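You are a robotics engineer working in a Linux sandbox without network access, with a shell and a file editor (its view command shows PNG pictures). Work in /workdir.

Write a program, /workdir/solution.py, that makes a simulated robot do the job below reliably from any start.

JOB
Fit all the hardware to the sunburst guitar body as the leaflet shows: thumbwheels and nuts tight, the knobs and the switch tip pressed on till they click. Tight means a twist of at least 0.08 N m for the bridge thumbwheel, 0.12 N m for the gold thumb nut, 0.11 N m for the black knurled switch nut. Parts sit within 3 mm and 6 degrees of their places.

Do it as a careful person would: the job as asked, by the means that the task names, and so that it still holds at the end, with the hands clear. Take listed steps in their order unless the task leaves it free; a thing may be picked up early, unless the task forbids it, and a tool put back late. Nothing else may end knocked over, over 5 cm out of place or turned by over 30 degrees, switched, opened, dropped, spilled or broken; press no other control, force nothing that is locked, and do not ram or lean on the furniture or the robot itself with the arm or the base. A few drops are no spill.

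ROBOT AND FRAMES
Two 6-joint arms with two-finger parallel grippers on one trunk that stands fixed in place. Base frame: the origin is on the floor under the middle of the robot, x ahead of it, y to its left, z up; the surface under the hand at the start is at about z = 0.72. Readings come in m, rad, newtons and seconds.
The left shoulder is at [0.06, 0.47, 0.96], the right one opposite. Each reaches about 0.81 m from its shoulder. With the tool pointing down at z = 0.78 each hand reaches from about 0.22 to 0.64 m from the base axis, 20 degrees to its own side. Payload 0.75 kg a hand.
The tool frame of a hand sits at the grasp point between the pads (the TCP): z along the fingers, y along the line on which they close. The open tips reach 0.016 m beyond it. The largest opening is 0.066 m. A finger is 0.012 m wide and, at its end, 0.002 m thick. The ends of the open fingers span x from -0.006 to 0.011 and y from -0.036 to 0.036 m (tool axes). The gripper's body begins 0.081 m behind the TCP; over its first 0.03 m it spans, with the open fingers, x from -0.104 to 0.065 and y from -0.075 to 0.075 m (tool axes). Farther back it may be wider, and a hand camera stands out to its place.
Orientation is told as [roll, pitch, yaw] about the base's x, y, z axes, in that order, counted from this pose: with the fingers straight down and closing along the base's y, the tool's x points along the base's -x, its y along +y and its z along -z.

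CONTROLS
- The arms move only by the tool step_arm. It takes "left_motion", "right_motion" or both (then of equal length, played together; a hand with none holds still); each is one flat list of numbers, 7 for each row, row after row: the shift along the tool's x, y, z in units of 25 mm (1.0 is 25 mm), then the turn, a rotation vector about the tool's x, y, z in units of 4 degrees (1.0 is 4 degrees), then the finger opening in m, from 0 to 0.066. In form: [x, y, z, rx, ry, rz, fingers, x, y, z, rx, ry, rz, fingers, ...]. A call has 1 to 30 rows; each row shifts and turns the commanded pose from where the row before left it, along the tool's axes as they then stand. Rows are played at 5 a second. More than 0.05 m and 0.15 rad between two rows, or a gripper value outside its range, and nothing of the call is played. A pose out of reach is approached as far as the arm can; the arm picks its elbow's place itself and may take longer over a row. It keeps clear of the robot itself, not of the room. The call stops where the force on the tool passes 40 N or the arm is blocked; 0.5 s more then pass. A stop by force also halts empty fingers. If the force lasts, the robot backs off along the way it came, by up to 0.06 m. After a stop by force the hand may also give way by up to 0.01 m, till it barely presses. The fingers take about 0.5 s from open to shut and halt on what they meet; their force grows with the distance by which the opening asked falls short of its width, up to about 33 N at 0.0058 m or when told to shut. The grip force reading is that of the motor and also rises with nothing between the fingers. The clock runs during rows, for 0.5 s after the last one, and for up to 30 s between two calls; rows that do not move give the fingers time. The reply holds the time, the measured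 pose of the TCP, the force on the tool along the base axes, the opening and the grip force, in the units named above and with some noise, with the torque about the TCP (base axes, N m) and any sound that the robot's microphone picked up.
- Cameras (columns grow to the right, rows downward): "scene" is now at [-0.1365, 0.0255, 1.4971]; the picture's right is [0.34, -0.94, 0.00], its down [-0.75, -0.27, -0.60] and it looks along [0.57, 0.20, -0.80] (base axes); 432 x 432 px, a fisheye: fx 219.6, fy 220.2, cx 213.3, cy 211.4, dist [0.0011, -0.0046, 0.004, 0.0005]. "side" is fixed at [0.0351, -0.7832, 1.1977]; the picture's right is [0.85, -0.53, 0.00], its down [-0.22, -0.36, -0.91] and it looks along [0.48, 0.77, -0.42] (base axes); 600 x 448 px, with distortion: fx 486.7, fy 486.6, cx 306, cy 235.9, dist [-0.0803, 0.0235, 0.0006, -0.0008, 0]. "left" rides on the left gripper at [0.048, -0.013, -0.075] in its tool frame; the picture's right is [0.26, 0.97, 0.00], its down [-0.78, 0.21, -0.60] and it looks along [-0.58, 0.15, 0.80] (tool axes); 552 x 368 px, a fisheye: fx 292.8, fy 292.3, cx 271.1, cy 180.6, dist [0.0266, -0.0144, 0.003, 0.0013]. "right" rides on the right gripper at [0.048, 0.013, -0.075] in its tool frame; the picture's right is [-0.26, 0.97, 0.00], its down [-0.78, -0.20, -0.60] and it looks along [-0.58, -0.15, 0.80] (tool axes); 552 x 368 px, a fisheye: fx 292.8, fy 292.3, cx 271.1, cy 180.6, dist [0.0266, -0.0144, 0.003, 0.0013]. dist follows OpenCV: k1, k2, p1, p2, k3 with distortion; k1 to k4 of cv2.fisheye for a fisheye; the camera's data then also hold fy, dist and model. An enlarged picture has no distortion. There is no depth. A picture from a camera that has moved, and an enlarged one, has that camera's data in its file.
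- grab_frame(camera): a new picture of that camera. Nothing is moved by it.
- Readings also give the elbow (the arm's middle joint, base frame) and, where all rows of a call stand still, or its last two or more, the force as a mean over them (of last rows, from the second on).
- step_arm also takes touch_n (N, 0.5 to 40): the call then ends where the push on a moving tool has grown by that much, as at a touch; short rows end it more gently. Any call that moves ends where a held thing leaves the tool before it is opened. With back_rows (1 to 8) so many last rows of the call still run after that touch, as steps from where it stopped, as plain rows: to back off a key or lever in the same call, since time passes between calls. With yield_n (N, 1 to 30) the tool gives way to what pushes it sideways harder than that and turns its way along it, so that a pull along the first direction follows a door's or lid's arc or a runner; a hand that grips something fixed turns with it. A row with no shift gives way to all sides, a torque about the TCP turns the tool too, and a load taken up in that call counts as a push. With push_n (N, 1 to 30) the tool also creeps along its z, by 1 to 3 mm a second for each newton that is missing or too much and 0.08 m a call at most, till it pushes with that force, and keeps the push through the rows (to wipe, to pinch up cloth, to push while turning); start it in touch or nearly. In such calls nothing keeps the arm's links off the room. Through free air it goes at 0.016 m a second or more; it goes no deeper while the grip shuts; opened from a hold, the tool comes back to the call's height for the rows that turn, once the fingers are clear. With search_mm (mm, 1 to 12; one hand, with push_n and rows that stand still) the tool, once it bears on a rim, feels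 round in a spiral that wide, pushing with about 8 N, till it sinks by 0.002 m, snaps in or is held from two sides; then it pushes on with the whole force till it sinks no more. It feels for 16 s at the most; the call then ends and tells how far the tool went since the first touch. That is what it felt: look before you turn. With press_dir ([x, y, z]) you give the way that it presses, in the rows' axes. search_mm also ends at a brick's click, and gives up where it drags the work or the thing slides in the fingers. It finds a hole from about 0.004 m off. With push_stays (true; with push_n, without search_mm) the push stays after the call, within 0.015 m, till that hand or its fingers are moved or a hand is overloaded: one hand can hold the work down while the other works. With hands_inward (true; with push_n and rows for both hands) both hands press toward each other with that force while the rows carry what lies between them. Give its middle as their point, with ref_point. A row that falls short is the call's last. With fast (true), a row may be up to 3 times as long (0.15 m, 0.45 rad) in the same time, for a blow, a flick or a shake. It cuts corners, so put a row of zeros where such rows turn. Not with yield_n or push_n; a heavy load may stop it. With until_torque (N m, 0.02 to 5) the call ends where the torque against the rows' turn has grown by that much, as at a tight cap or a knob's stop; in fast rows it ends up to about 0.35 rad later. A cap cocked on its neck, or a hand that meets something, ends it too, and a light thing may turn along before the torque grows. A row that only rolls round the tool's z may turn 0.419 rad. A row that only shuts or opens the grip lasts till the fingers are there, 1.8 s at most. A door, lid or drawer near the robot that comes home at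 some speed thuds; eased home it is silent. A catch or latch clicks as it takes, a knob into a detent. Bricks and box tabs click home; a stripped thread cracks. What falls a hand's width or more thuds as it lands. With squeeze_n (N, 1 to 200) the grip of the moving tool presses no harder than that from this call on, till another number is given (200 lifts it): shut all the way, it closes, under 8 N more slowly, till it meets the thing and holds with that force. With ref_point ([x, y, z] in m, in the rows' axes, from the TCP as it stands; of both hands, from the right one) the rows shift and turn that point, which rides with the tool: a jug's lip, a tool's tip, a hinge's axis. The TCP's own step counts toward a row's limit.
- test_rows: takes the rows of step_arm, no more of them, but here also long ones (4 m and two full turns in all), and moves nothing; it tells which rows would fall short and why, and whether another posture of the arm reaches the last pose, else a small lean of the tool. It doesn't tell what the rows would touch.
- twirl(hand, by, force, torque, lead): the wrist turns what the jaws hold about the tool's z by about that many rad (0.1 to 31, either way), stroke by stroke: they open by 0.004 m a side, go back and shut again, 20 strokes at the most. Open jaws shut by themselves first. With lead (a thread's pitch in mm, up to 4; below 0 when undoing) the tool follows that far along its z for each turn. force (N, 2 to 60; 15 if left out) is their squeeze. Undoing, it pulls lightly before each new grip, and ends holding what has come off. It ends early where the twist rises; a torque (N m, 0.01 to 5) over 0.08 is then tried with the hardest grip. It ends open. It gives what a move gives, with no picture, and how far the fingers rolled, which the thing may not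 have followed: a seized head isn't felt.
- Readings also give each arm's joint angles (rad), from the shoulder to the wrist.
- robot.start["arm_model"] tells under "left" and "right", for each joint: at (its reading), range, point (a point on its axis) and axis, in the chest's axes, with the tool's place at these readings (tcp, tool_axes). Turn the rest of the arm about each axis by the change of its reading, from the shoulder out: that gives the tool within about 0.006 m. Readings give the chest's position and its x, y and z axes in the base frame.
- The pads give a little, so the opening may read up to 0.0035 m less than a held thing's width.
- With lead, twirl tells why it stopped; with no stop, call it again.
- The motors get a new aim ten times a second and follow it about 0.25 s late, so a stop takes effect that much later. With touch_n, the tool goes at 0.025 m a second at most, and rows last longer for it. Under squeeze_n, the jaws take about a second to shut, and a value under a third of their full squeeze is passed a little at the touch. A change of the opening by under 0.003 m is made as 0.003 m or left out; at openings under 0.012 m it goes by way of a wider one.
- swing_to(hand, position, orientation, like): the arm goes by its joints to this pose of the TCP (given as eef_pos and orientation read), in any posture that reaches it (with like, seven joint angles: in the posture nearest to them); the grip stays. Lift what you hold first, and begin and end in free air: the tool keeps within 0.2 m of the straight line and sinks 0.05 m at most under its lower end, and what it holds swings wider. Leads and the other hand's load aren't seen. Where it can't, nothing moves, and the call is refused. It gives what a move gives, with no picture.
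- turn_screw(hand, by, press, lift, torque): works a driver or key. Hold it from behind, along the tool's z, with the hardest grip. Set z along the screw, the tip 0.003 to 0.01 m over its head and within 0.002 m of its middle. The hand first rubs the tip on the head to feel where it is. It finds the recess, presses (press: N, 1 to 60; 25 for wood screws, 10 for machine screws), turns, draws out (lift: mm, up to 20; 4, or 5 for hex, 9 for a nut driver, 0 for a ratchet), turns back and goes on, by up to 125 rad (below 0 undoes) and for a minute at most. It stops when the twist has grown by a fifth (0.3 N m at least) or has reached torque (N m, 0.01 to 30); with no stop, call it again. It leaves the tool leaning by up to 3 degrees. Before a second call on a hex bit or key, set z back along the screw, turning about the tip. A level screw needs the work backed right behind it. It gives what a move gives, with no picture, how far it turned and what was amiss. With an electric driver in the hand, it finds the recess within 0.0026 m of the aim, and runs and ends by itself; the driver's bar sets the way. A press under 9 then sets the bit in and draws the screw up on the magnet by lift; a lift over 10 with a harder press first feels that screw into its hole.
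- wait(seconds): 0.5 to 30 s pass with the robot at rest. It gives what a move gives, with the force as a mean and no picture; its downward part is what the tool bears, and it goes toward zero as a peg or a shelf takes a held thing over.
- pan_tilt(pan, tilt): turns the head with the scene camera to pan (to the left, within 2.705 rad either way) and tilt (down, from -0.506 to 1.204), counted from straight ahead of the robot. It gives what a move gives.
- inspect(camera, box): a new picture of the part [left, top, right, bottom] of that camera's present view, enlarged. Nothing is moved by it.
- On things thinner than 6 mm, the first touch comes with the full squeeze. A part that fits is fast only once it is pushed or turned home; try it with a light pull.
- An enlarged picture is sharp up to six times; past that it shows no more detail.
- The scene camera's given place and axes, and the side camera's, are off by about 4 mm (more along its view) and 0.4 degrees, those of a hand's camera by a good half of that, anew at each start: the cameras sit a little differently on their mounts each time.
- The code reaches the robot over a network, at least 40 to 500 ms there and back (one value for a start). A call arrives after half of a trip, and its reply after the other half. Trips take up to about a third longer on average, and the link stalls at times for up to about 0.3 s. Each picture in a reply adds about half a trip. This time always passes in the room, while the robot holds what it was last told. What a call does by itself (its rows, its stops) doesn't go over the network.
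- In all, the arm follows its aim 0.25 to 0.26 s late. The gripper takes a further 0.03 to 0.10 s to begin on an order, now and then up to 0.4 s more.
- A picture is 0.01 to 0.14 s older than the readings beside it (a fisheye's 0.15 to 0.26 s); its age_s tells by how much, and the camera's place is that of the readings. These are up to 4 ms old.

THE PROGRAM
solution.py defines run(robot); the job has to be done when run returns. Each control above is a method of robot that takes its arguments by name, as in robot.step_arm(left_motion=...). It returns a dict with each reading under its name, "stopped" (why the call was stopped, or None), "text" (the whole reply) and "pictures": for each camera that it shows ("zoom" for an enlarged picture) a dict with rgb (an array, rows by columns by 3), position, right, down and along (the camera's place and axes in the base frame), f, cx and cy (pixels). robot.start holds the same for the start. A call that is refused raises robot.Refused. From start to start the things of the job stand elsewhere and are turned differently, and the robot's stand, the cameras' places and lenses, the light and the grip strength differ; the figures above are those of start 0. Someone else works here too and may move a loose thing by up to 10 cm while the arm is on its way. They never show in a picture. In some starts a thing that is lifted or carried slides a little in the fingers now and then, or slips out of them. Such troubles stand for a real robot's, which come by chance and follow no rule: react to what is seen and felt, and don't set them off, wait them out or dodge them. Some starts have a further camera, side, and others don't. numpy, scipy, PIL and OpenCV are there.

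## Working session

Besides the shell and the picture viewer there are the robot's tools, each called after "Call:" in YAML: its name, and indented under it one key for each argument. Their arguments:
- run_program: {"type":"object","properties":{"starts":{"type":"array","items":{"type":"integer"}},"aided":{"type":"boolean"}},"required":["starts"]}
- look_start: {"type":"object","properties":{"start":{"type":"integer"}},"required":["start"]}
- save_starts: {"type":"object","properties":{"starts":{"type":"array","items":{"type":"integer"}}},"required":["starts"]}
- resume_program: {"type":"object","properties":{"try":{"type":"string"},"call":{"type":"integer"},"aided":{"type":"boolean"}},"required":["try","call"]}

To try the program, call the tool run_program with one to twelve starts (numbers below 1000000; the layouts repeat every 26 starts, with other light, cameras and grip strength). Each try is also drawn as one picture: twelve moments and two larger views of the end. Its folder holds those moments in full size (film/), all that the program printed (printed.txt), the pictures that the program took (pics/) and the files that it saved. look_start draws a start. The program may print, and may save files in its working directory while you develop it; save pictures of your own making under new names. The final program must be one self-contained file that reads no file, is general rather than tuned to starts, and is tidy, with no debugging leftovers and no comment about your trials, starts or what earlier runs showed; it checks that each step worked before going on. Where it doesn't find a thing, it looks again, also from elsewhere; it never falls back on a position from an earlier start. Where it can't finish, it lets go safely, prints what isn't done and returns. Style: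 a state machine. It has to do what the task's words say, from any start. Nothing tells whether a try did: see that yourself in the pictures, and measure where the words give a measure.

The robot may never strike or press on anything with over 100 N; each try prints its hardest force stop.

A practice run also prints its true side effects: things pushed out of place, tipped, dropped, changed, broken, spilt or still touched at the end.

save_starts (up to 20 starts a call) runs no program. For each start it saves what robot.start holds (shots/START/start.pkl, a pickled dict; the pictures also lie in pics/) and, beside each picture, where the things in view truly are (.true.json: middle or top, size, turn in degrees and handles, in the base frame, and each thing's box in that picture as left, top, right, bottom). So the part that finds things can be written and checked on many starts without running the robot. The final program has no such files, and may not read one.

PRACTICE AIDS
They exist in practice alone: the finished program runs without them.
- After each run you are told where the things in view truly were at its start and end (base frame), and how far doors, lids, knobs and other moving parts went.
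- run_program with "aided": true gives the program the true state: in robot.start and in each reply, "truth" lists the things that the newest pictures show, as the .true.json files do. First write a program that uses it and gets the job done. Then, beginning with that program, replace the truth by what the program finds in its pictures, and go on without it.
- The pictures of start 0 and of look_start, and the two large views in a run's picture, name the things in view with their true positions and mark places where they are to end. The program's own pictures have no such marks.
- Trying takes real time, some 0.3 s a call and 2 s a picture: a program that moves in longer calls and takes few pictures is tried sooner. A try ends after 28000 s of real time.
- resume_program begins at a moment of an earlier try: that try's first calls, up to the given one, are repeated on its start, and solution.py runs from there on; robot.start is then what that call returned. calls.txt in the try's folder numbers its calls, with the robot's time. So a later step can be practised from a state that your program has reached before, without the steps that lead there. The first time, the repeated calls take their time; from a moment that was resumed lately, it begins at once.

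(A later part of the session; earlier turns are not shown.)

```bash
cd /workdir; cat src/l_job.py src/y_debug.py dev/hooks.py
```

```text
# ---------------------------------------------------------------- the job

class Step:
    """One part to fit. Its underside meets the seat at entry, slides to release, and is home at final (mm)."""

    def __init__(self, name, at, entry, release, final=None, pitch=0.0, twist=0.0, aside=0.0):
        self.kind, self.at, self.aside = KINDS[name], np.array(at) * MM, aside * MM
        self.pitch, self.twist = pitch * MM, twist
        self.entry, self.release, self.final = entry * MM, release * MM, (release if final is None else final) * MM
        self.clicks, self.shallow = name.endswith(("knob", "tip")), entry - release < 3
        self.turns = (self.release - self.final) / self.pitch if pitch else 0

    def place(self, z, turn=0.0):
        return pose(rot_z(turn), (*self.at, z))

    def offset(self, T):
        return np.linalg.norm(T[:2, 3] - self.at)

    def square(self, T):
        """Whether a pose on the body is over the seat, upright and turned the right way."""
        turned = not self.kind.round and abs(wrap(heading(T), math.pi)) > 5 * DEG
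        return self.offset(T) < 2.8 * MM and lean(T) < 5 * DEG and not turned


STEPS = (*(Step("thumbwheel", at, 21.1, 4.2, 1.8, pitch=0.75, twist=0.11) for at in POSTS),
         Step("tailpiece", (0, STUDS[0][1]), 22.1, 3.0, aside=28),
         Step("bridge", (0, POSTS[0][1]), 21.1, 8.0, aside=28),
         *(Step("thumb nut", at, 22.1, 22.1, 15.0, pitch=1.0, twist=0.13) for at in STUDS),
         *(Step(name, cavity[:2], 0, -CAVITY_DEPTH)
           for name, cavity in zip(("black pickup", "copper coil", "cream pickup"), CAVITIES)),
         *(Step("pickup ring", cavity[:2], 12.7, 0) for cavity in (CAVITIES[0], CAVITIES[2])),
         Step("coil cover", (0, 0), 12.4, 0),
         *(Step(name, at, 13.2, 4.9, 2.4) for name, at in zip(("amber knob",) * 2 + ("black knob",) * 2, POTS)),
         Step("jack", JACK_HOLE, 0, -18),
         Step("washer", SWITCH, 9.1, 4.5, 0),
         Step("switch nut", SWITCH, 9.1, 7.4, 1.6, pitch=1.0, twist=0.12),
         Step("switch tip", SWITCH, 23.1, 14.0, 10.0))

State = enum.Enum("State", "SURVEY NEXT PLAN SEARCH PICK CARRY INSERT PRESS RELEASE CHECK REGRIP SCREW RECOVER GIVE_UP DONE")


class Job:
    """The state machine. Each state is the method of its name, which gives the state that follows."""

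    TRIES = 14

    def __init__(self, robot):
        self.world = World(robot.start)
        self.arms = [Arm(robot, self.world, side) for side in SIDES]
        self.head, self.arm, self.steps = Head(robot, self.world), self.arms[0], list(STEPS)
        self.step = self.part = self.route = self.hold = self.last_seen = None
        self.tries, self.doubts, self.fastened, self.felt = 0, 0, False, False
        self.steps = dev_steps(self.steps)  #D

    def run(self):
        state = State.SURVEY
        while state is not State.DONE:
            self.tries += state in (State.PICK, State.SEARCH, State.REGRIP, State.RECOVER)
            if self.tries > self.TRIES:
                state = State.GIVE_UP
            note_state(self, state)  #D
            try:
                state = getattr(self, state.name.lower())()
            except (Mishap, ValueError, IndexError, cv2.error) as mishap:
                print("%s: %s" % (self.step.kind.name if self.step else "survey", mishap))
                note_mishap(self, state, mishap)  #D
                state = State.DONE if state is State.GIVE_UP else State.RECOVER

    def use(self, arm):
        """Makes an arm the working one, after parking the other."""
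        if arm is not self.arm:
            travel(self.arm, park_pose(self.arm))
        self.arm = arm
        return arm

    def tiles(self, spots, distance):
        """Pictures round points, each taken by the nearer arm and turned by an angle from its bearing."""
        tiles = []
        for point, turn in spots:
            for arm in sorted(self.arms, key=lambda arm: np.linalg.norm(arm.chain.shoulder - point)):
                T = vantage(arm, point, distance, arm.bearing(point) + turn * DEG)
                if T is not None:
                    tiles.append(take_tile(self.use(arm), T, point))
                    break
        return tiles

    def scan(self, spots, distance, kinds):
        tiles = self.tiles(spots, distance)
        if tiles:
            take_stock(self.world, tiles, kinds)
            take_stock(self.world, tiles, doubtful(self.world), thorough=True)
        note_stock(self.world)  #D

    def examine(self, kind):
        """Looks closely, from two sides, at each find of a kind that is unsure or does not stand upright."""
        world = self.world
        for _ in range(3):
            unsure = [part for part in world.loose(kind) if not part.find.examined
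                      and (part.find.quality < SURE or lean(part.local) > 10 * DEG)]
            if unsure:
                point = carry(world.pose_of(unsure[0]), kind.middle)
                self.scan([(point, -70), (point, 70)], 0.22, [kind])
                for part in world.loose(kind):
                    part.find.examined |= np.linalg.norm(world.pose_of(part)[:3, 3] - point) < 0.04

    def survey(self):
        world = self.world
        for arm in self.arms:
            arm.play(arm.sweep(park_pose(arm)))
        world.take_in(self.head.turn_to(world.body()[:3, 3]))
        world.take_in(self.head.picture(carry(world.board(), np.c_[box_core(200, 250), np.zeros(4)] * MM)))
        for arm in self.arms:
            if not calibrate(self.use(arm)):
                raise Mishap("the %s hand does not see the body" % arm.side)
        rows = ((0.12, 0.34), (0.03, 0.38), (-0.06, 0.34), (-0.15, 0.38))
        spots = [(carry(world.board(), np.array([x, side * y, 0])), 0) for side in (-1, 1) for x, y in rows]
        self.last_seen = spots[1][0]
        self.scan(spots, 0.33, list(KINDS.values()))
        return State.NEXT

    def next(self):
        if not self.steps:
            self.park()
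            print("All the hardware is fitted.")
            return State.DONE
        self.step, self.part, self.tries = self.steps.pop(0), None, 0
        self.world.loosen("body", (0.7 * MM, 0.7 * MM, 0.25 * DEG))
        return State.PLAN

    def plan(self):
        if self.part not in self.world.parts:
            self.examine(self.step.kind)
        parts = [self.part] if self.part in self.world.parts else self.world.loose(self.step.kind)
        for self.part in sorted(parts, key=lambda part: (part.parent != "body", lean(part.local) > 10 * DEG)):
            self.route = Route(self.world, self.arms, self.part, self.step)
            self.hold = self.route.first_hold()
            note_plan(self)  #D
            if self.hold:
                return State.PICK
        return State.SEARCH

    def search(self):
        """Looks for the part where it was last seen, then ever farther from there, then from other sides."""
        world, kind = self.world, self.step.kind
        if self.part in world.parts:
            self.last_seen = carry(world.pose_of(self.part), kind.middle)
            world.parts.remove(self.part)
        self.part = world.tracked = None
        near = np.r_[self.last_seen[:2], world.support(self.last_seen[None])]
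        batches = [[(near + (0.03, 0, 0), -50), (near - (0.03, 0, 0), 50)]]
        for turn, xs, ys in ((0, (0.11, -0.02, -0.15), np.arange(-2, 3) * 0.18), (80, (0.16, 0.04, -0.08, -0.2), np.arange(-3, 4) * 0.17)):
            grid = carry(world.board(), np.array([(x, y, 0) for x in xs for y in ys]))
            grid[:, 2] = world.support(grid)
            grid = grid[np.argsort(np.linalg.norm(grid - near, axis=1))]
            batches += [[(point, turn) for point in sorted(grid[i:i + 4], key=lambda p: p[1])] for i in range(0, len(grid), 4)]
        for batch in batches:
            self.scan(batch, 0.31, [kind])
            self.examine(kind)
            if sum(part.kind is kind for part in world.parts) == COUNTS[kind.name]:
                break
        return State.PLAN if world.loose(kind) else State.GIVE_UP

    def pick(self):
        world, part, hold = self.world, self.part, self.hold
        arm, planned = self.use(hold.arm), lambda: world.frame(part.parent) @ hold.pose
        found = lambda: aligned(part.kind, world.pose_of(part), planned())
        self.last_seen, self.doubts, self.fastened, self.felt = found()[:3, 3], 0, False, False
        travel(arm, raised(planned() @ hold.grasp.tool, HOVER), hold.gap)
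        look(arm)
        world.track(part, at_rest(found(), 2.5, 4))
        if not see_lying(arm, part):
            return State.SEARCH
        moved = apart(planned(), found())
        if np.linalg.norm(moved[:3]) > 5 * MM or np.linalg.norm(moved[3:]) > 10 * DEG:
            return State.PLAN
        close_in(arm, part, lambda: found() @ hold.grasp.tool)
        take_hold(arm, part, hold.grasp)
        rise(arm)
        return State.CARRY

    def carry(self):
        arm, part, planned = self.arm, self.part, self.hold.grasp
        see_held(arm, part)
        trace("HELD", arm.gap * 1e3, apart(inv(planned.tool), part.local) * 1e3, part.quality)  #D
        way = (self.route.next_stop(arm, Grasp(inv(part.local), planned.width, exact=planned.exact))
               or self.route.next_stop(arm, planned))
        if way is None:
            return State.GIVE_UP
        stop, self.hold = way
        trace("WAY", "goal" if stop.step else stop.parent, self.hold.cost, stop.to_go, self.hold.pose[:3, 3] * 1e3)  #D
        if stop is self.route.goal:
            return State.INSERT
        set_down(arm, part, stop.parent, self.hold)
        return State.PLAN

    def insert(self):
        arm, part, step = self.arm, self.part, self.step
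        arm.heard = ""
        insert(arm, part, step, heading(self.hold.pose))
        tool = inv(part.local)
        self.world.track(part, spread(np.array([0.4, 0.4, 1.5]), 1), "body")
        if step.pitch:
            stroke(arm, step, tool, self.hold.bearings, min(part.local[2, 3], step.release) - 1.5 * MM)
        return State.PRESS if step.clicks else State.RELEASE

    def press(self):
        self.fastened = press(self.arm)
        return State.RELEASE

    def release(self):
        self.arm.let_go(self.hold.gap)
        rise(self.arm)
        return State.CHECK

    def check(self):
        """Looks at the part on its seat, and decides whether it is home, needs more work, or has to be taken again."""
        world, arm, part, step = self.world, self.arm, self.part, self.step
        seen = see_seated(arm, part, step, SEATED)
        note_check(self, seen)  #D
        if not seen and not self.felt and not self.fastened:
            return State.REGRIP if self.doubts < 2 else State.SEARCH
        z, fastening = part.local[2, 3], step.pitch or step.clicks
        fast = self.fastened or step.pitch and z < step.release - 1.5 * MM and step.offset(part.local) < 4 * MM
        if not fast and (not step.square(part.local) or z > step.entry + 1.5 * MM):
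            return State.PLAN
        if fastening and not self.fastened:
            return State.REGRIP
        if not fastening and z > step.final + 2.5 * MM:
            return State.PLAN
        part.fitted, part.local, world.tracked = True, step.place(step.final), None
        print("Fitted: %s" % step.kind.name)
        return State.NEXT

    def regrip(self):
        """Grips the part where it sits on its seat, to turn it, to press it or to feel that it is there."""
        world, part, step = self.world, self.part, self.step
        stop = Stop(world, part, "body", step.place(min(part.local[2, 3], step.release) if step.pitch else part.local[2, 3]), step)
        holds = [hold for arm in self.arms for hold in stop.holds(arm, grasps_of(part.kind))]
        hold = min(holds, key=lambda hold: hold.cost + (hold.grasp.handicap + 0.5 * (hold.arm is not self.arm) if hold.arm else 0))
        if hold.arm is None:
            return State.SEARCH
        arm, self.hold = self.use(hold.arm), hold
        note_plan(self)  #D
        goal = lambda: world.body() @ step.place(part.local[2, 3], heading(hold.pose)) @ hold.grasp.tool
        travel(arm, raised(goal(), HOVER), hold.gap)
        look(arm)
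        close_in(arm, part, goal)
        arm.heard, self.doubts = "", self.doubts + 1
        arm.close_on(hold.grasp.width)
        self.doubts, self.felt = 0, True
        return State.SCREW if step.pitch else State.PRESS if step.clicks else State.RELEASE

    def screw(self):
        self.fastened = screw_down(self.arm, self.part, self.step, self.hold)
        rise(self.arm)
        return State.CHECK if self.fastened or self.part.local[2, 3] < self.step.release - 1.5 * MM else State.PLAN

    def recover(self):
        """Gets clear after a mishap, and finds out where the part is."""
        world, arm, part = self.world, self.arm, self.part
        if self.step is None:
            return State.SURVEY
        held = part in world.parts and part.parent == arm.side
        if held and arm.holds():
            rise(arm)
            world.loosen("body", (2 * MM, 2 * MM, 0.7 * DEG))
            look(arm)
            if look(arm, around(world, part), HELD):
                return State.CARRY
            self.put_aside()
            return State.SEARCH
        if held:
            world.track(part, spread(3, 8), "body")
            part.local[2, 3], self.doubts = self.step.release, 2
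        arm.let_go(max(arm.opening, arm.gap + 8 * MM, self.step.kind.grip_width + 6 * MM))
        rise(arm)
        self.felt = False
        on_seat = part in world.parts and part.parent == "body" and self.step.offset(part.local) < 4 * MM
        return State.CHECK if on_seat else State.SEARCH

    def put_aside(self):
        way = self.route.next_stop(self.arm, self.hold.grasp, True)
        if way:
            set_down(self.arm, self.part, way[0].parent, way[1])

    def park(self):
        for arm in self.arms:
            travel(arm, park_pose(arm))

    def give_up(self):
        print("Not done: " + ", ".join(step.kind.name for step in [self.step] + self.steps if step))
        if self.part and self.part.parent == self.arm.side:
            self.put_aside()
        self.arm.let_go(max(self.arm.opening, self.arm.gap + 6 * MM))
        rise(self.arm)
        if dev_go_on(self): return State.NEXT  #D
        self.park()
        return State.DONE


def run(robot):
    Job(robot).run()
import pickle, time, os
np.set_printoptions(precision=1, suppress=True, linewidth=220)
_log = [None]
def _fmt(v):
    if isinstance(v, (float, np.floating)): return "%.3g" % v if abs(v) < 100 else "%.0f" % v
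    if isinstance(v, (list, tuple)): return "(" + " ".join(_fmt(u) for u in v) + ")"
    return str(v)
def trace(*a):
    if _log[0] is None: _log[0] = open("log.txt", "a", buffering=1)
    print(*[_fmt(v) for v in a], file=_log[0])
_KNOWN = ("clock", "left_", "right_", "chest", "head pan")
def extra(reply):
    return " | ".join(l for l in reply["text"].split("\n") if l.strip() and not l.startswith(_KNOWN) and "joints allow" not in l and not l.startswith(("stops so far", "stopped")))
_count = [0]
def keep_picture(view, world, tag=""):
    _count[0] += 1; view.number = _count[0]
    trace("picture", view.number, view.camera, float(view.focus[0]), tag)
    os.makedirs("v", exist_ok=True)
    d = {k: v for k, v in view.__dict__.items() if k not in ("smooth", "maps", "rgb")}
    d["png"] = cv2.imencode(".png", view.rgb, [cv2.IMWRITE_PNG_COMPRESSION, 1])[1]
    d["all_joints"] = dict(world.joints); d["tracked"] = world.parts.index(world.tracked) if world.tracked in world.parts else None
    parts = [{k: (v.name if k == "kind" else v) for k, v in p.__dict__.items() if k != "find"} for p in world.parts]
    pickle.dump((d, world.x, world.cov, world.mount, None, parts, tag), open("v/%04d.pkl" % view.number, "wb"))
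def overlay(sights, x, scale=1):
    im = np.ascontiguousarray(sights[0].view.rgb.copy())
    im = (255 * (im / 255.) ** .75).astype(np.uint8)
    if scale != 1: im = cv2.resize(im, None, fx=scale, fy=scale, interpolation=cv2.INTER_CUBIC)
    for s in sights:
        uv = s.edges(s.place(x))[1]
        for u in (uv + .5) * scale - .5: cv2.circle(im, tuple(int(round(c * 8)) for c in u), 6, (0, 255, 0), -1, cv2.LINE_AA, 3)
    return im
def show(sights, x, tag=""):
    if not sights: return
    im = overlay(sights, x); n = getattr(sights[0].view, "number", 0)
    cv2.putText(im, "%d %s %s" % (n, tag, " ".join("%.2f" % s.match for s in sights)), (3, 14), 0, .5, (0, 255, 255), 1)
    os.makedirs("o", exist_ok=True); cv2.imwrite("o/%04d_%s.jpg" % (n, tag.replace(" ", "_")), im[..., ::-1], [cv2.IMWRITE_JPEG_QUALITY, 88])
def note_update(world, sights, doubt, x):
    s = sights[0]; a, b = s.place(world.x), s.place(x); c = inv(a)[:3, :3]
    p = getattr(s, "pivot", a[:3, 3]); moved = carry(b @ inv(a), p) - p
    names = {id(world.body_shape): "body", id(world.board_shape): "board", id(world.fittings): "fit"}
    trace("  update", getattr(s.view, "number", 0), "doubt", doubt, " ".join("%s %.2f/%d" % (names.get(id(t.shape), "part"), t.match, t.length) for t in sights), "by", c @ moved * 1e3, rotvec(inv(a) @ b) / DEG)
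def experiment():
    return int(os.getcwd().rsplit("start", 1)[1])
def note_play(arm, reply, n, touching, options):
    if time.time() - _t0 > CAP: raise TimeUp()
    trace(arm.side[0].upper(), "t", reply["clock"], "rows", n, "touch" if touching else "miss", apart(arm.aimed(), arm.tool()) * 1e3, "F", arm.force, "Mz %.2f" % arm.moment[2], "gap", arm.gap * 1e3, "grip", reply[arm.side + "_grip_force"], (reply["stopped"] or "")[:150], options or "", extra(reply))
import traceback
GROUPS = {"A": ("thumbwheel", "bridge"), "B": ("tailpiece", "thumb nut"), "C": ("black pickup", "copper coil", "cream pickup", "pickup ring", "coil cover"),
          "D": ("amber knob", "black knob", "jack"), "E": ("washer", "switch nut", "switch tip")}
def dev_steps(steps):
    want = DEV.get(experiment())
    if want is None: return steps
    if isinstance(want, str): return [s for s in steps if any(s.kind.name in GROUPS[g] for g in want)]
    return [steps[i] for i in want]
def dev_go_on(job):
    job.tries = 0
    if job.part and job.part.parent in SIDES: job.world.parts.remove(job.part)
    return job.step is not None
_t0 = time.time()
def note_state(job, state):
    trace("STATE", state.name, job.step.kind.name if job.step else "", "tries", job.tries, "real", time.time() - _t0, "cpu", time.process_time(), "pic", _count[0])
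def note_mishap(job, state, mishap):
    trace("MISHAP", state.name, mishap)
    if not isinstance(mishap, Mishap): traceback.print_exc(); trace(traceback.format_exc())
def note_status(world, part):
    T = inv(world.body()) @ world.pose_of(part); at = min((s.at for s in STEPS if s.kind is part.kind), key=lambda a: np.linalg.norm(a - T[:2, 3]))
    trace("STATUS xyz", (T[:3, 3] - (*at, 0)) * 1e3, "axis", T[:2, 2] / DEG, "yaw", wrap(heading(T), math.pi) / DEG, "q", part.quality)
def note_stock(world):
    trace("STOCK", len(world.parts), "; ".join("%s %s %s %d q%.2f" % (p.kind.name, p.parent[:3], np.round(p.local[:3, 3] * 1e3).astype(int), lean(p.local) / DEG, p.find.quality) for p in world.loose() if p.find.quality < 0.62 or lean(p.local) > 0.1 or p.parent == "body"))
def note_plan(job):
    h = job.hold
    if not h: return trace("PLAN none", job.part.local[:3, 3] * 1e3)
    trace("PLAN", job.part.kind.name, h.arm.side, "from", job.part.parent, job.part.local[:3, 3] * 1e3, "lean", lean(job.part.local) / DEG, "cost", h.cost, getattr(job.route, "cost", 0), "tilt", math.acos(-h.grasp.tool[2, 2]) / DEG, "exact", h.grasp.exact, "skew", h.grasp.skew / DEG, "gap", h.gap * 1e3, "arc", 0 if h.bearings is None else (h.bearings[0] - h.bearings[1]) / DEG)
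def note_check(job, seen):
    T = job.part.local
    trace("CHECK", job.step.kind.name, "seen", seen, "q", job.part.quality, "xyz", (T[:3, 3] - (*job.step.at, 0)) * 1e3, "axis", T[:2, 2] / DEG, "yaw", wrap(heading(T), math.pi) / DEG, "fastened", job.fastened)
DEV = {}
CAP = 1e9
class TimeUp(BaseException): pass
def run(robot):
    try: Job(robot).run()
    except TimeUp: print("time up")
_carry = Job.carry
def _dev_carry(self):
    arm, name, n = self.arm, self.part.kind.name, experiment()
    if name in FLAT.get(n, []):
        FLAT[n].remove(name); see_held(arm, self.part); trace("DEV put aside"); self.put_aside(); return State.PLAN
    todo = DROP.get(n, {})
    if name in todo:
        share = todo.pop(name); world = self.world; here = arm.aimed()
        goal = here.copy(); goal[:2, 3] += share * (world.body()[:2, 3] - (0.06, 0) - here[:2, 3]); goal[2, 3] = world.body()[2, 3] + 0.06
        up = here.copy(); up[2, 3] = goal[2, 3]
        arm.play(arm.line(up) + arm.line(goal, start=up)); load = arm.load
        arm.let_go(arm.gap + 6 * MM); arm.play([], 0.0, rest=2, touching=True); arm.load = load
        trace("DEV dropped at", (inv(world.board()) @ world.pose_of(self.part))[:3, 3] * 1e3); raise Mishap("dev drop")
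    return _carry(self)
Job.carry = _dev_carry
```

```bash
cd /workdir; cat src/j_plan.py src/i_survey.py
```

```text
# ---------------------------------------------------------------- planning grasps

REACH, HOVER, STOP_COST, BLOCKED = 0.594, 0.03, 3.0, 20.0
JOINT_MARGINS = np.array([0.1, 0.025, 0.05, 0.1, 0.1, 0.1])
TILTS = np.array([0, 8, 15, 22, 28, 34, 40, 46, 52, -10, -20, -28, -35]) * DEG
SIDE_TILTS = np.array([48, 55, 61, 75, 90, 105, 120, 135, -45, -60, -75, -90, -105, -120, -135]) * DEG
HAND_BODY = Shape()
HAND_BODY.solid(box_core(86, 75, (-18, 0)), 0, -125, -76)
HAND_CORNERS = np.array([(x, y, z) for x in np.linspace(-104, 68, 5) for y in (-75, 0, 75) for z in (-76, -125)]) * MM
HAND_OUTLINE = np.array([(x, side * y, z) for side in (-1, 1) for x, y, z in (
    (-60, 76, -76), (66, 76, -76), (-114, 72, -115), (40, 72, -115), (-55, 0, -190), (55, 0, -190),
    (-39, 39, -190), (39, 39, -190), (0, 55, -190), (3, 36, 16))]) * MM


@functools.lru_cache(maxsize=80)
def finger_points(gap):
    """Points on the fingers, their tips a gap (mm) apart."""
    sections, points = np.array(FINGER)[::-1], []
    for z in (16, 13, 10, 6, 1, -5, -13, -24, -33, -42, -60):
        low, high, inner, outer = (np.interp(z, sections[:, 0], column) for column in sections[:, 1:].T)
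        for y in (inner, outer) if z < 16 else (outer,):
            points += [(x, side * (y + gap / 2), z) for side in (-1, 1)
                       for x in np.linspace(low, high, 4 if z > 0 else 6)]
    return np.array(points) * MM


class Grasp:
    """A way to hold a part: the tool's pose in the part's frame, the width between the fingers, a handicap.

    Only an exact grasp serves to fit the part; a skewed one may turn it by up to its skew as it shuts.
    """

    def __init__(self, tool, width, handicap=0.0, exact=True, skew=0.0):
        self.tool, self.width, self.handicap, self.exact, self.skew = tool, width, handicap, exact, skew


def skewed_width(kind, skew):
    return kind.grip_width / np.cos(skew) + 12 * MM * abs(np.tan(skew))


@functools.lru_cache(maxsize=None)
def grasps_of(kind):
    """Grasps from above; for a long part also slantwise, for one that can lie also by its side or its ends."""
    grasps, width = [], kind.grip_width
    for tilt in TILTS:
        x = 3.2 + 3.5 * np.clip(tilt / (30 * DEG), -1, 1)
        corner = max((8.2 - x) * math.sin(tilt), (x + 1.8) * math.sin(-tilt))
        tool = hand_pose((0, 0, kind.grip_low + corner * MM), 0, tilt) @ shift(-x * MM, 0, -16 * MM)
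        grasps.append(Grasp(tool, width))
        if kind.round:
            continue
        grasps += [Grasp(shift(along * MM) @ tool, width, abs(along) / 12, abs(along) < 15) for along in (-12, 12, -23)]
        for side in (-1, 1) if tilt > 10 * DEG else ():
            if kind.name == "pickup ring":
                grasps.append(Grasp(pose(rot_z(side * math.pi / 2), (40.1 * MM, 0, 0)) @ tool, 8.4 * MM, 2, False))
                continue
            for skew in (side * 18 * DEG, side * 32 * DEG):
                grasps.append(Grasp(pose(rot_z(skew)) @ tool, skewed_width(kind, skew), 8 * abs(skew), False, skew))
    for tilt in SIDE_TILTS if len(kind.leans) > 1 else ():
        depth = min(kind.half[0] - 1.5 * MM, 5.5 * MM) - 5 * MM * abs(math.cos(tilt))
        exact = abs(tilt) < 70 * DEG
        height = kind.grip_low + 5 * MM * abs(math.sin(tilt)) if exact else min(kind.height / 2, 8.5 * MM)
        tool = hand_pose((depth * np.sign(tilt), 0, height), 0, tilt) @ shift(-3.2 * MM, 0, -16 * MM)
        grasps.append(Grasp(tool, width, 0.3, exact))
    for side in (-1, 1) if len(kind.leans) > 1 else ():
        tool = hand_pose((min(kind.half[0] - 1.5 * MM, 5.5 * MM), 0, kind.height / 2), 0, math.pi / 2)
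        grasps.append(Grasp(tool @ pose(rot_z(side * math.pi / 2)) @ shift(-3.2 * MM, 0, -16 * MM), kind.height, 2, False))
    return grasps


def spins(kind, T):
    """The poses of a part that look alike, and by how much each would slope the fingers' closing line."""
    if not kind.round:
        return np.array([T, T @ pose(rot_z(math.pi))]), np.zeros(2)
    level = math.atan2(T[2, 1], T[2, 0])
    poses = np.array([T @ pose(rot_z(level + turn * DEG)) for turn in range(0, 360, 15)])
    slopes = abs(poses[:, 2, 1])
    return poses[slopes < 0.28], slopes[slopes < 0.28]


def posture_costs(arm, T):
    """How awkward poses of the tool are for an arm; infinite where they are out of its reach."""
    chain, joints = arm.chain, arm.joints_for(T)
    stretch = np.maximum(chain.stretch(T), chain.stretch(raised(T, HOVER)))
    spare = (np.minimum(joints - chain.range[:, 0], chain.range[:, 1] - joints) / JOINT_MARGINS).min(-1)
    tilt = np.arccos(np.clip(-T[..., 2, 2], -1, 1)) / DEG
    cost = (tilt / 25) ** 2 + 0.1 * joints[..., 5] ** 2 + 40 * np.maximum(0, stretch - 0.565) + np.maximum(0, 3 - spare)
    return np.where((0.2 < stretch) & (stretch < REACH) & (spare > 1) & (joints[..., 4] > 0.3) & (tilt < 64), cost, np.inf)


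def meets_robot(arm, T):
    """Whether the robot would refuse a pose of the tool as too near its own body."""
    read = arm.chain.forward(arm.joints_for(T))
    points = carry(read, HAND_OUTLINE)
    return read[0, 3] - arm.chain.hand * read[0, 2] < 0.205 or ((points[:, 0] < 0.18) & (points[:, 2] < 0.88)).any()


class Room:
    """What a hand has to keep clear of near a point."""

    def __init__(self, world, point, but=None):
        self.world, self.things, points = world, Solids(), [carry(world.body(), world.fittings.edges[::12, :3])]
        if np.linalg.norm(point - world.body()[:3, 3]) < 0.3:
            self.things.add(world.fittings.solids, world.body())
        for part in world.parts:
            T = world.pose_of(part)
            if part is not but:
                points.append(carry(T, part.kind.skin[::12]))
                if np.linalg.norm(T[:3, 3] - point) < 0.07 + part.kind.radius:
                    self.things.add([part.kind.hull], T)
        self.points = np.vstack(points)
        self.bulk = Solids().add(HAND_BODY.solids, np.eye(4))

    def cost(self, arm, T, gap):
        """Nothing where the hand has plenty of room, much where it touches a thing, infinite where it cannot be."""
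        fingers, corners = carry(T, finger_points(round(gap / MM))), carry(T, HAND_CORNERS)
        points = np.vstack([fingers, corners])
        heights = points[:, 2] - self.world.support(points, 1)
        brushes = heights.min() < 0.2 * MM
        x, _, z = carry(inv(self.world.board()), points).T
        if (brushes and (points[:, 2] - self.world.support(points, -2)).min() < 0.2 * MM
                or (x - 0.4 * z).max() > LEAFLET_FOOT or T[0, 3] < 0.42 and meets_robot(arm, T)):
            return math.inf
        bulk = min(heights[len(fingers):].min(), self.bulk.distance(carry(inv(T), self.points)).min()) / MM
        room = self.things.distance(fingers).min() / MM
        return (max(0, 5 - room) ** 2 + max(0, 12 - bulk)) / 8 + BLOCKED * ((room < 0.3) + 0.5 * brushes + 2 * (bulk < 0))


class Hold:
    """An arm's grasp on a part in one pose: its cost, the fingers' opening round it, and the ends of a stroke."""

    def __init__(self, cost=math.inf, arm=None, grasp=None, pose=None, gap=None, bearings=None):
        self.cost, self.arm, self.grasp, self.pose, self.gap, self.bearings = cost, arm, grasp, pose, gap, bearings


class Stop:
    """A pose in which a part lies or is to lie, in the frame of the board or the body."""

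    def __init__(self, world, part, parent, local, step=None):
        self.world, self.kind, self.parent, self.local, self.step = world, part.kind, parent, local, step
        self.room, self.to_go = Room(world, self.pose()[:3, 3], part), 0.0 if step else math.inf

    def pose(self):
        return self.world.frame(self.parent) @ self.local

    def holds(self, arm, grasps):
        """The best hold on the part here for each grasp, with its pose in the same frame as this stop's."""
        poses, slopes = spins(self.kind, self.pose())
        costs = posture_costs(arm, poses @ np.array([grasp.tool for grasp in grasps])[:, None])
        holds = []
        for grasp, row in zip(grasps, (2 if self.step else 1) * costs + 8 * slopes):
            if self.step and not grasp.exact or row.min() == math.inf:
                holds.append(Hold())
            else:
                holds.append(self.stroke(arm, grasp) if self.step and self.step.pitch else self.hold(arm, grasp, poses, row))
        return holds

    def hold(self, arm, grasp, poses, costs):
        best = Hold()
        for i in np.argsort(costs):
            for rank, spare in enumerate((6,) if self.step else (12, 7)):
                gap = min(grasp.width + spare * MM, OPEN)
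                if costs[i] + 0.8 * rank < best.cost - 0.05 and gap > grasp.width + 5 * MM:
                    cost = costs[i] + 0.8 * rank + self.room.cost(arm, poses[i] @ grasp.tool, gap)
                    if cost < best.cost:
                        best = Hold(cost, arm, grasp, inv(self.world.frame(self.parent)) @ poses[i], gap)
        return best

    def stroke(self, arm, grasp):
        """The hold at the start of the longest stroke by which a grasp can tighten the part."""
        bearings, gap = np.arange(360, -360, -6) * DEG, grasp.width + 8 * MM
        tools = self.world.body() @ np.array([pose(rot_z(bearing), self.local[:3, 3]) for bearing in bearings[:60]]) @ grasp.tool
        costs = np.tile([cost + (self.room.cost(arm, T, gap) if cost < math.inf else 0)
                         for T, cost in zip(tools, posture_costs(arm, tools))], 2)
        best, run = [], []
        for i, cost in enumerate(costs):
            run = run + [i] if cost < BLOCKED else []
            best = max(best, run, key=len)
        spare = max(0, len(best) - 48) // 2
        best = best[spare:len(best) - spare]
        if len(best) < 5:
            return Hold()
        cost = 1.5 * costs[best].mean() + 0.3 * self.step.turns * 60 / (len(best) - 1)
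        return Hold(cost, arm, grasp, pose(rot_z(bearings[best[0]]), self.local[:3, 3]), gap, bearings[[best[0], best[-1]]])


def free_places(world, part, parent, points, poses, count):
    """Stops for a part at the first few points, well apart, where one of its poses finds level and empty ground."""
    kind, frame, stops, used = part.kind, world.frame(parent), [], []
    taken = Solids().add(world.fittings.solids, world.body())
    for other in world.parts:
        if other is not part:
            taken.add([other.kind.hull], world.pose_of(other))
    hole = carry(world.body(), np.r_[JACK_HOLE, 0] * MM)
    footprint = outline(box_core(*(kind.half - kind.half[1]) / MM), kind.radius / MM if kind.round else kind.half[1] / MM, 6)
    footprint = np.c_[np.vstack([footprint[:, :2], (0, 0)]), np.ones(len(footprint) + 1)] * MM
    for point in points:
        if len(used) < count and all(np.linalg.norm(point - other) > 0.03 for other in used):
            before = len(stops)
            for turn, leaning in poses:
                spots = carry(frame @ pose(rot_z(turn), point), footprint)
                middle = spots[-1] + (spots - spots[-1]) * (1.0 if kind.round else 0.7)
                level = min(world.support(middle + step).min() for step in ball(np.zeros(3), 8 * MM)) > frame[2, 3] - MM
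                if level and taken.distance(spots).min() > 13 * MM and np.linalg.norm(spots - hole, axis=1).min() > 15 * MM:
                    stops.append(Stop(world, part, parent, resting(kind, point, turn, leaning)))
            used += [point] * (len(stops) > before)
    return stops


class Route:
    """The ways of bringing a part to its place: straight, or by setting it down for another hand or grasp."""

    def __init__(self, world, arms, part, step):
        self.world, self.arms, self.part, self.grasps = world, arms, part, grasps_of(part.kind)
        self.goal = Stop(world, part, "body", step.place(step.release), step)
        self.stops, self.table = [self.goal], {}

    def onward(self, arm, but=None):
        """For each grasp, the cost from holding the part in it to having it fitted."""
        for stop in self.stops:
            if (arm, stop) not in self.table:
                self.table[arm, stop] = np.array([hold.cost for hold in stop.holds(arm, self.grasps)])
        costs = [self.table[arm, stop] + stop.to_go for stop in self.stops if stop is not but]
        return np.min(costs, 0) + [grasp.handicap for grasp in self.grasps]

    def add_stops(self):
        """Adds places on the body that both arms reach, and places on the board in front of the nearer arm."""
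        world, kind, T = self.world, self.part.kind, self.world.pose_of(self.part)
        away = lambda parent, grid, arm: np.linalg.norm((carry(world.frame(parent), grid) - arm.chain.shoulder)[:, :2], axis=1)
        upright = [(turn * DEG, 0.0) for turn in ((0,) if kind.round else (0, 30, -30, 90))]
        grid = np.mgrid[-150:151:10, -200:201:10, 0:1].reshape(3, -1).T * MM
        grid = grid[depth_in_body(grid[:, :2] / MM) > 22]
        grid = grid[np.argsort(np.max([away("body", grid, arm) for arm in self.arms], 0))]
        self.stops += free_places(world, self.part, "body", grid, upright, 4)
        arm = min(self.arms, key=lambda arm: abs(arm.chain.shoulder[1] - T[1, 3]))
        grid = np.mgrid[-150:151:12, 270:431:12, 0:1].reshape(3, -1).T * (MM, math.copysign(MM, arm.chain.shoulder[1]), 0)
        grid = grid[np.argsort(abs(away("board", grid, arm) - 0.4) + 0.5 * abs(abs(grid[:, 1]) - 0.35))]
        lying = [(turn * DEG, kind.leans[1]) for turn in range(0, 360, 60) if lean(T) > 0.8 and len(kind.leans) > 1]
        self.stops += free_places(world, self.part, "board", grid, upright + lying, 2)
        for stop in self.stops[1:] * 3:
            stop.to_go = STOP_COST + min((self.onward(arm, stop) + self.table[arm, stop]).min() for arm in self.arms)

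    def first_hold(self):
        """The hold by which to pick the part up, or None."""
        start = Stop(self.world, self.part, self.part.parent, self.part.local)
        holds = [hold for arm in self.arms for hold in start.holds(arm, self.grasps)]
        total = lambda: np.concatenate([self.onward(arm) for arm in self.arms]) + [hold.cost for hold in holds]
        if total().min() > STOP_COST + 2 and len(self.stops) == 1:
            self.add_stops()
        self.cost = total().min()  #D
        return holds[total().argmin()] if total().min() < math.inf else None

    def next_stop(self, arm, grasp, set_down=False):
        """Where an arm that has the part in a grasp should take it, and the hold there; None if there is nowhere."""
        if len(self.stops) == 1 and (set_down or self.goal.holds(arm, [grasp])[0].cost > BLOCKED):
            self.add_stops()
        ways = [(stop, stop.holds(arm, [grasp])[0]) for stop in self.stops[set_down:]]
        ways = [(stop, hold) for stop, hold in ways if hold.cost < math.inf]
        return min(ways, key=lambda way: way[1].cost + min(way[0].to_go, 1e3), default=None)


# ---------------------------------------------------------------- looking

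def zoom_box(world, camera, eye, points, least=92, margin=1.15):
    """A square of a camera's picture that holds the points."""
    wide = world.wide[camera]
    uv = wide.project(carry(inv(eye), np.array(points)))
    low, high = uv.min(0), uv.max(0)
    side = int(np.clip(margin * (high - low).max(), least, wide.size.min()))
    corner = np.clip((low + high - side) / 2, 0, wide.size - side).astype(int)
    return [int(v) for v in (*corner, *(corner + side))]


def ball(centre, radius):
    return centre + radius * np.vstack([np.eye(3), -np.eye(3)])


class Head:
    def __init__(self, robot, world):
        self.robot, self.world = robot, world
        self.read = world.wide["scene"].read

    def turn_to(self, point):
        away = point - self.read[:3, 3]
        pan, tilt = math.atan2(away[1], away[0]), math.atan2(-away[2], math.hypot(*away[:2]))
        self.robot.pan_tilt(pan=float(pan), tilt=float(min(tilt, 1.2)))
        self.world.loosen("head", [0.3 * MM] * 3 + [0.15 * DEG] * 3)
        return self.picture()

    def picture(self, points=None):
        if points is None:
            reply = self.robot.grab_frame(camera="scene")
        else:
            reply = self.robot.inspect(camera="scene", box=zoom_box(self.world, "scene", self.read, points, 72, 1.0))
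        view = self.world.view(next(iter(reply["pictures"].values())), "scene")
        self.read = view.read
        keep_picture(view, self.world)  #D
        return view


def viewpoint(arm, point, distance, turn=0.0, tilt=0.0):
    """A pose in reach whose camera sees a point ahead of the fingers."""
    T = hand_pose(point, arm.bearing(point) + turn, tilt)
    T[:3, 3] -= T[:3, :3] @ (arm.world.mount[arm.side][:3, 3] + distance * unit(np.array([-0.3, 0, 1])))
    while arm.chain.stretch(T) > 0.57:
        T[:2, 3] += 0.01 * unit(arm.chain.shoulder[:2] - T[:2, 3])
    return T


def park_pose(arm):
    return hand_pose((0.33, math.copysign(0.62, arm.chain.shoulder[1]), 1.03), 0.0)


def calibrate(arm):
    """Learns an arm's joint offsets and its camera's mount from the fingers and the body."""
    world, own = arm.world, math.copysign(1, arm.chain.shoulder[1])
    seen, views = 0, []
    for place, distance, turn, tilt in (((0, 0.07), 0.34, 0, 0), ((-0.02, 0.05), 0.27, 70, -10),
                                        ((0, 0.0), 0.24, -20, 28), ((-0.03, 0.1), 0.27, -80, -10),
                                        ((-0.05, 0.07), 0.25, 140, -20)):
        point = carry(world.body(), np.array([place[0], own * place[1], 0]))
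        arm.play(arm.sweep(viewpoint(arm, point, distance, own * turn * DEG, tilt * DEG)), rest=1)
        seen += world.take_in(arm.picture())
        if not views:
            views.append(arm.picture([156, 50, 396, 290]))
            sights = [world.finger_sight(views[0])]
            world.update(sights)
            show(sights, world.x, "fingers")  #D
    trace(arm.side, "offsets", world.offsets(arm.side) / DEG, "mount", world.lens(arm.side)[:3, 3] / MM, world.x[world.at[arm.side, "mount"]] * 1e3, "board", world.x[world.at["board"]] * 1e3, "body", world.x[world.at["body"]] * 1e3)  #D
    return seen >= 3
```

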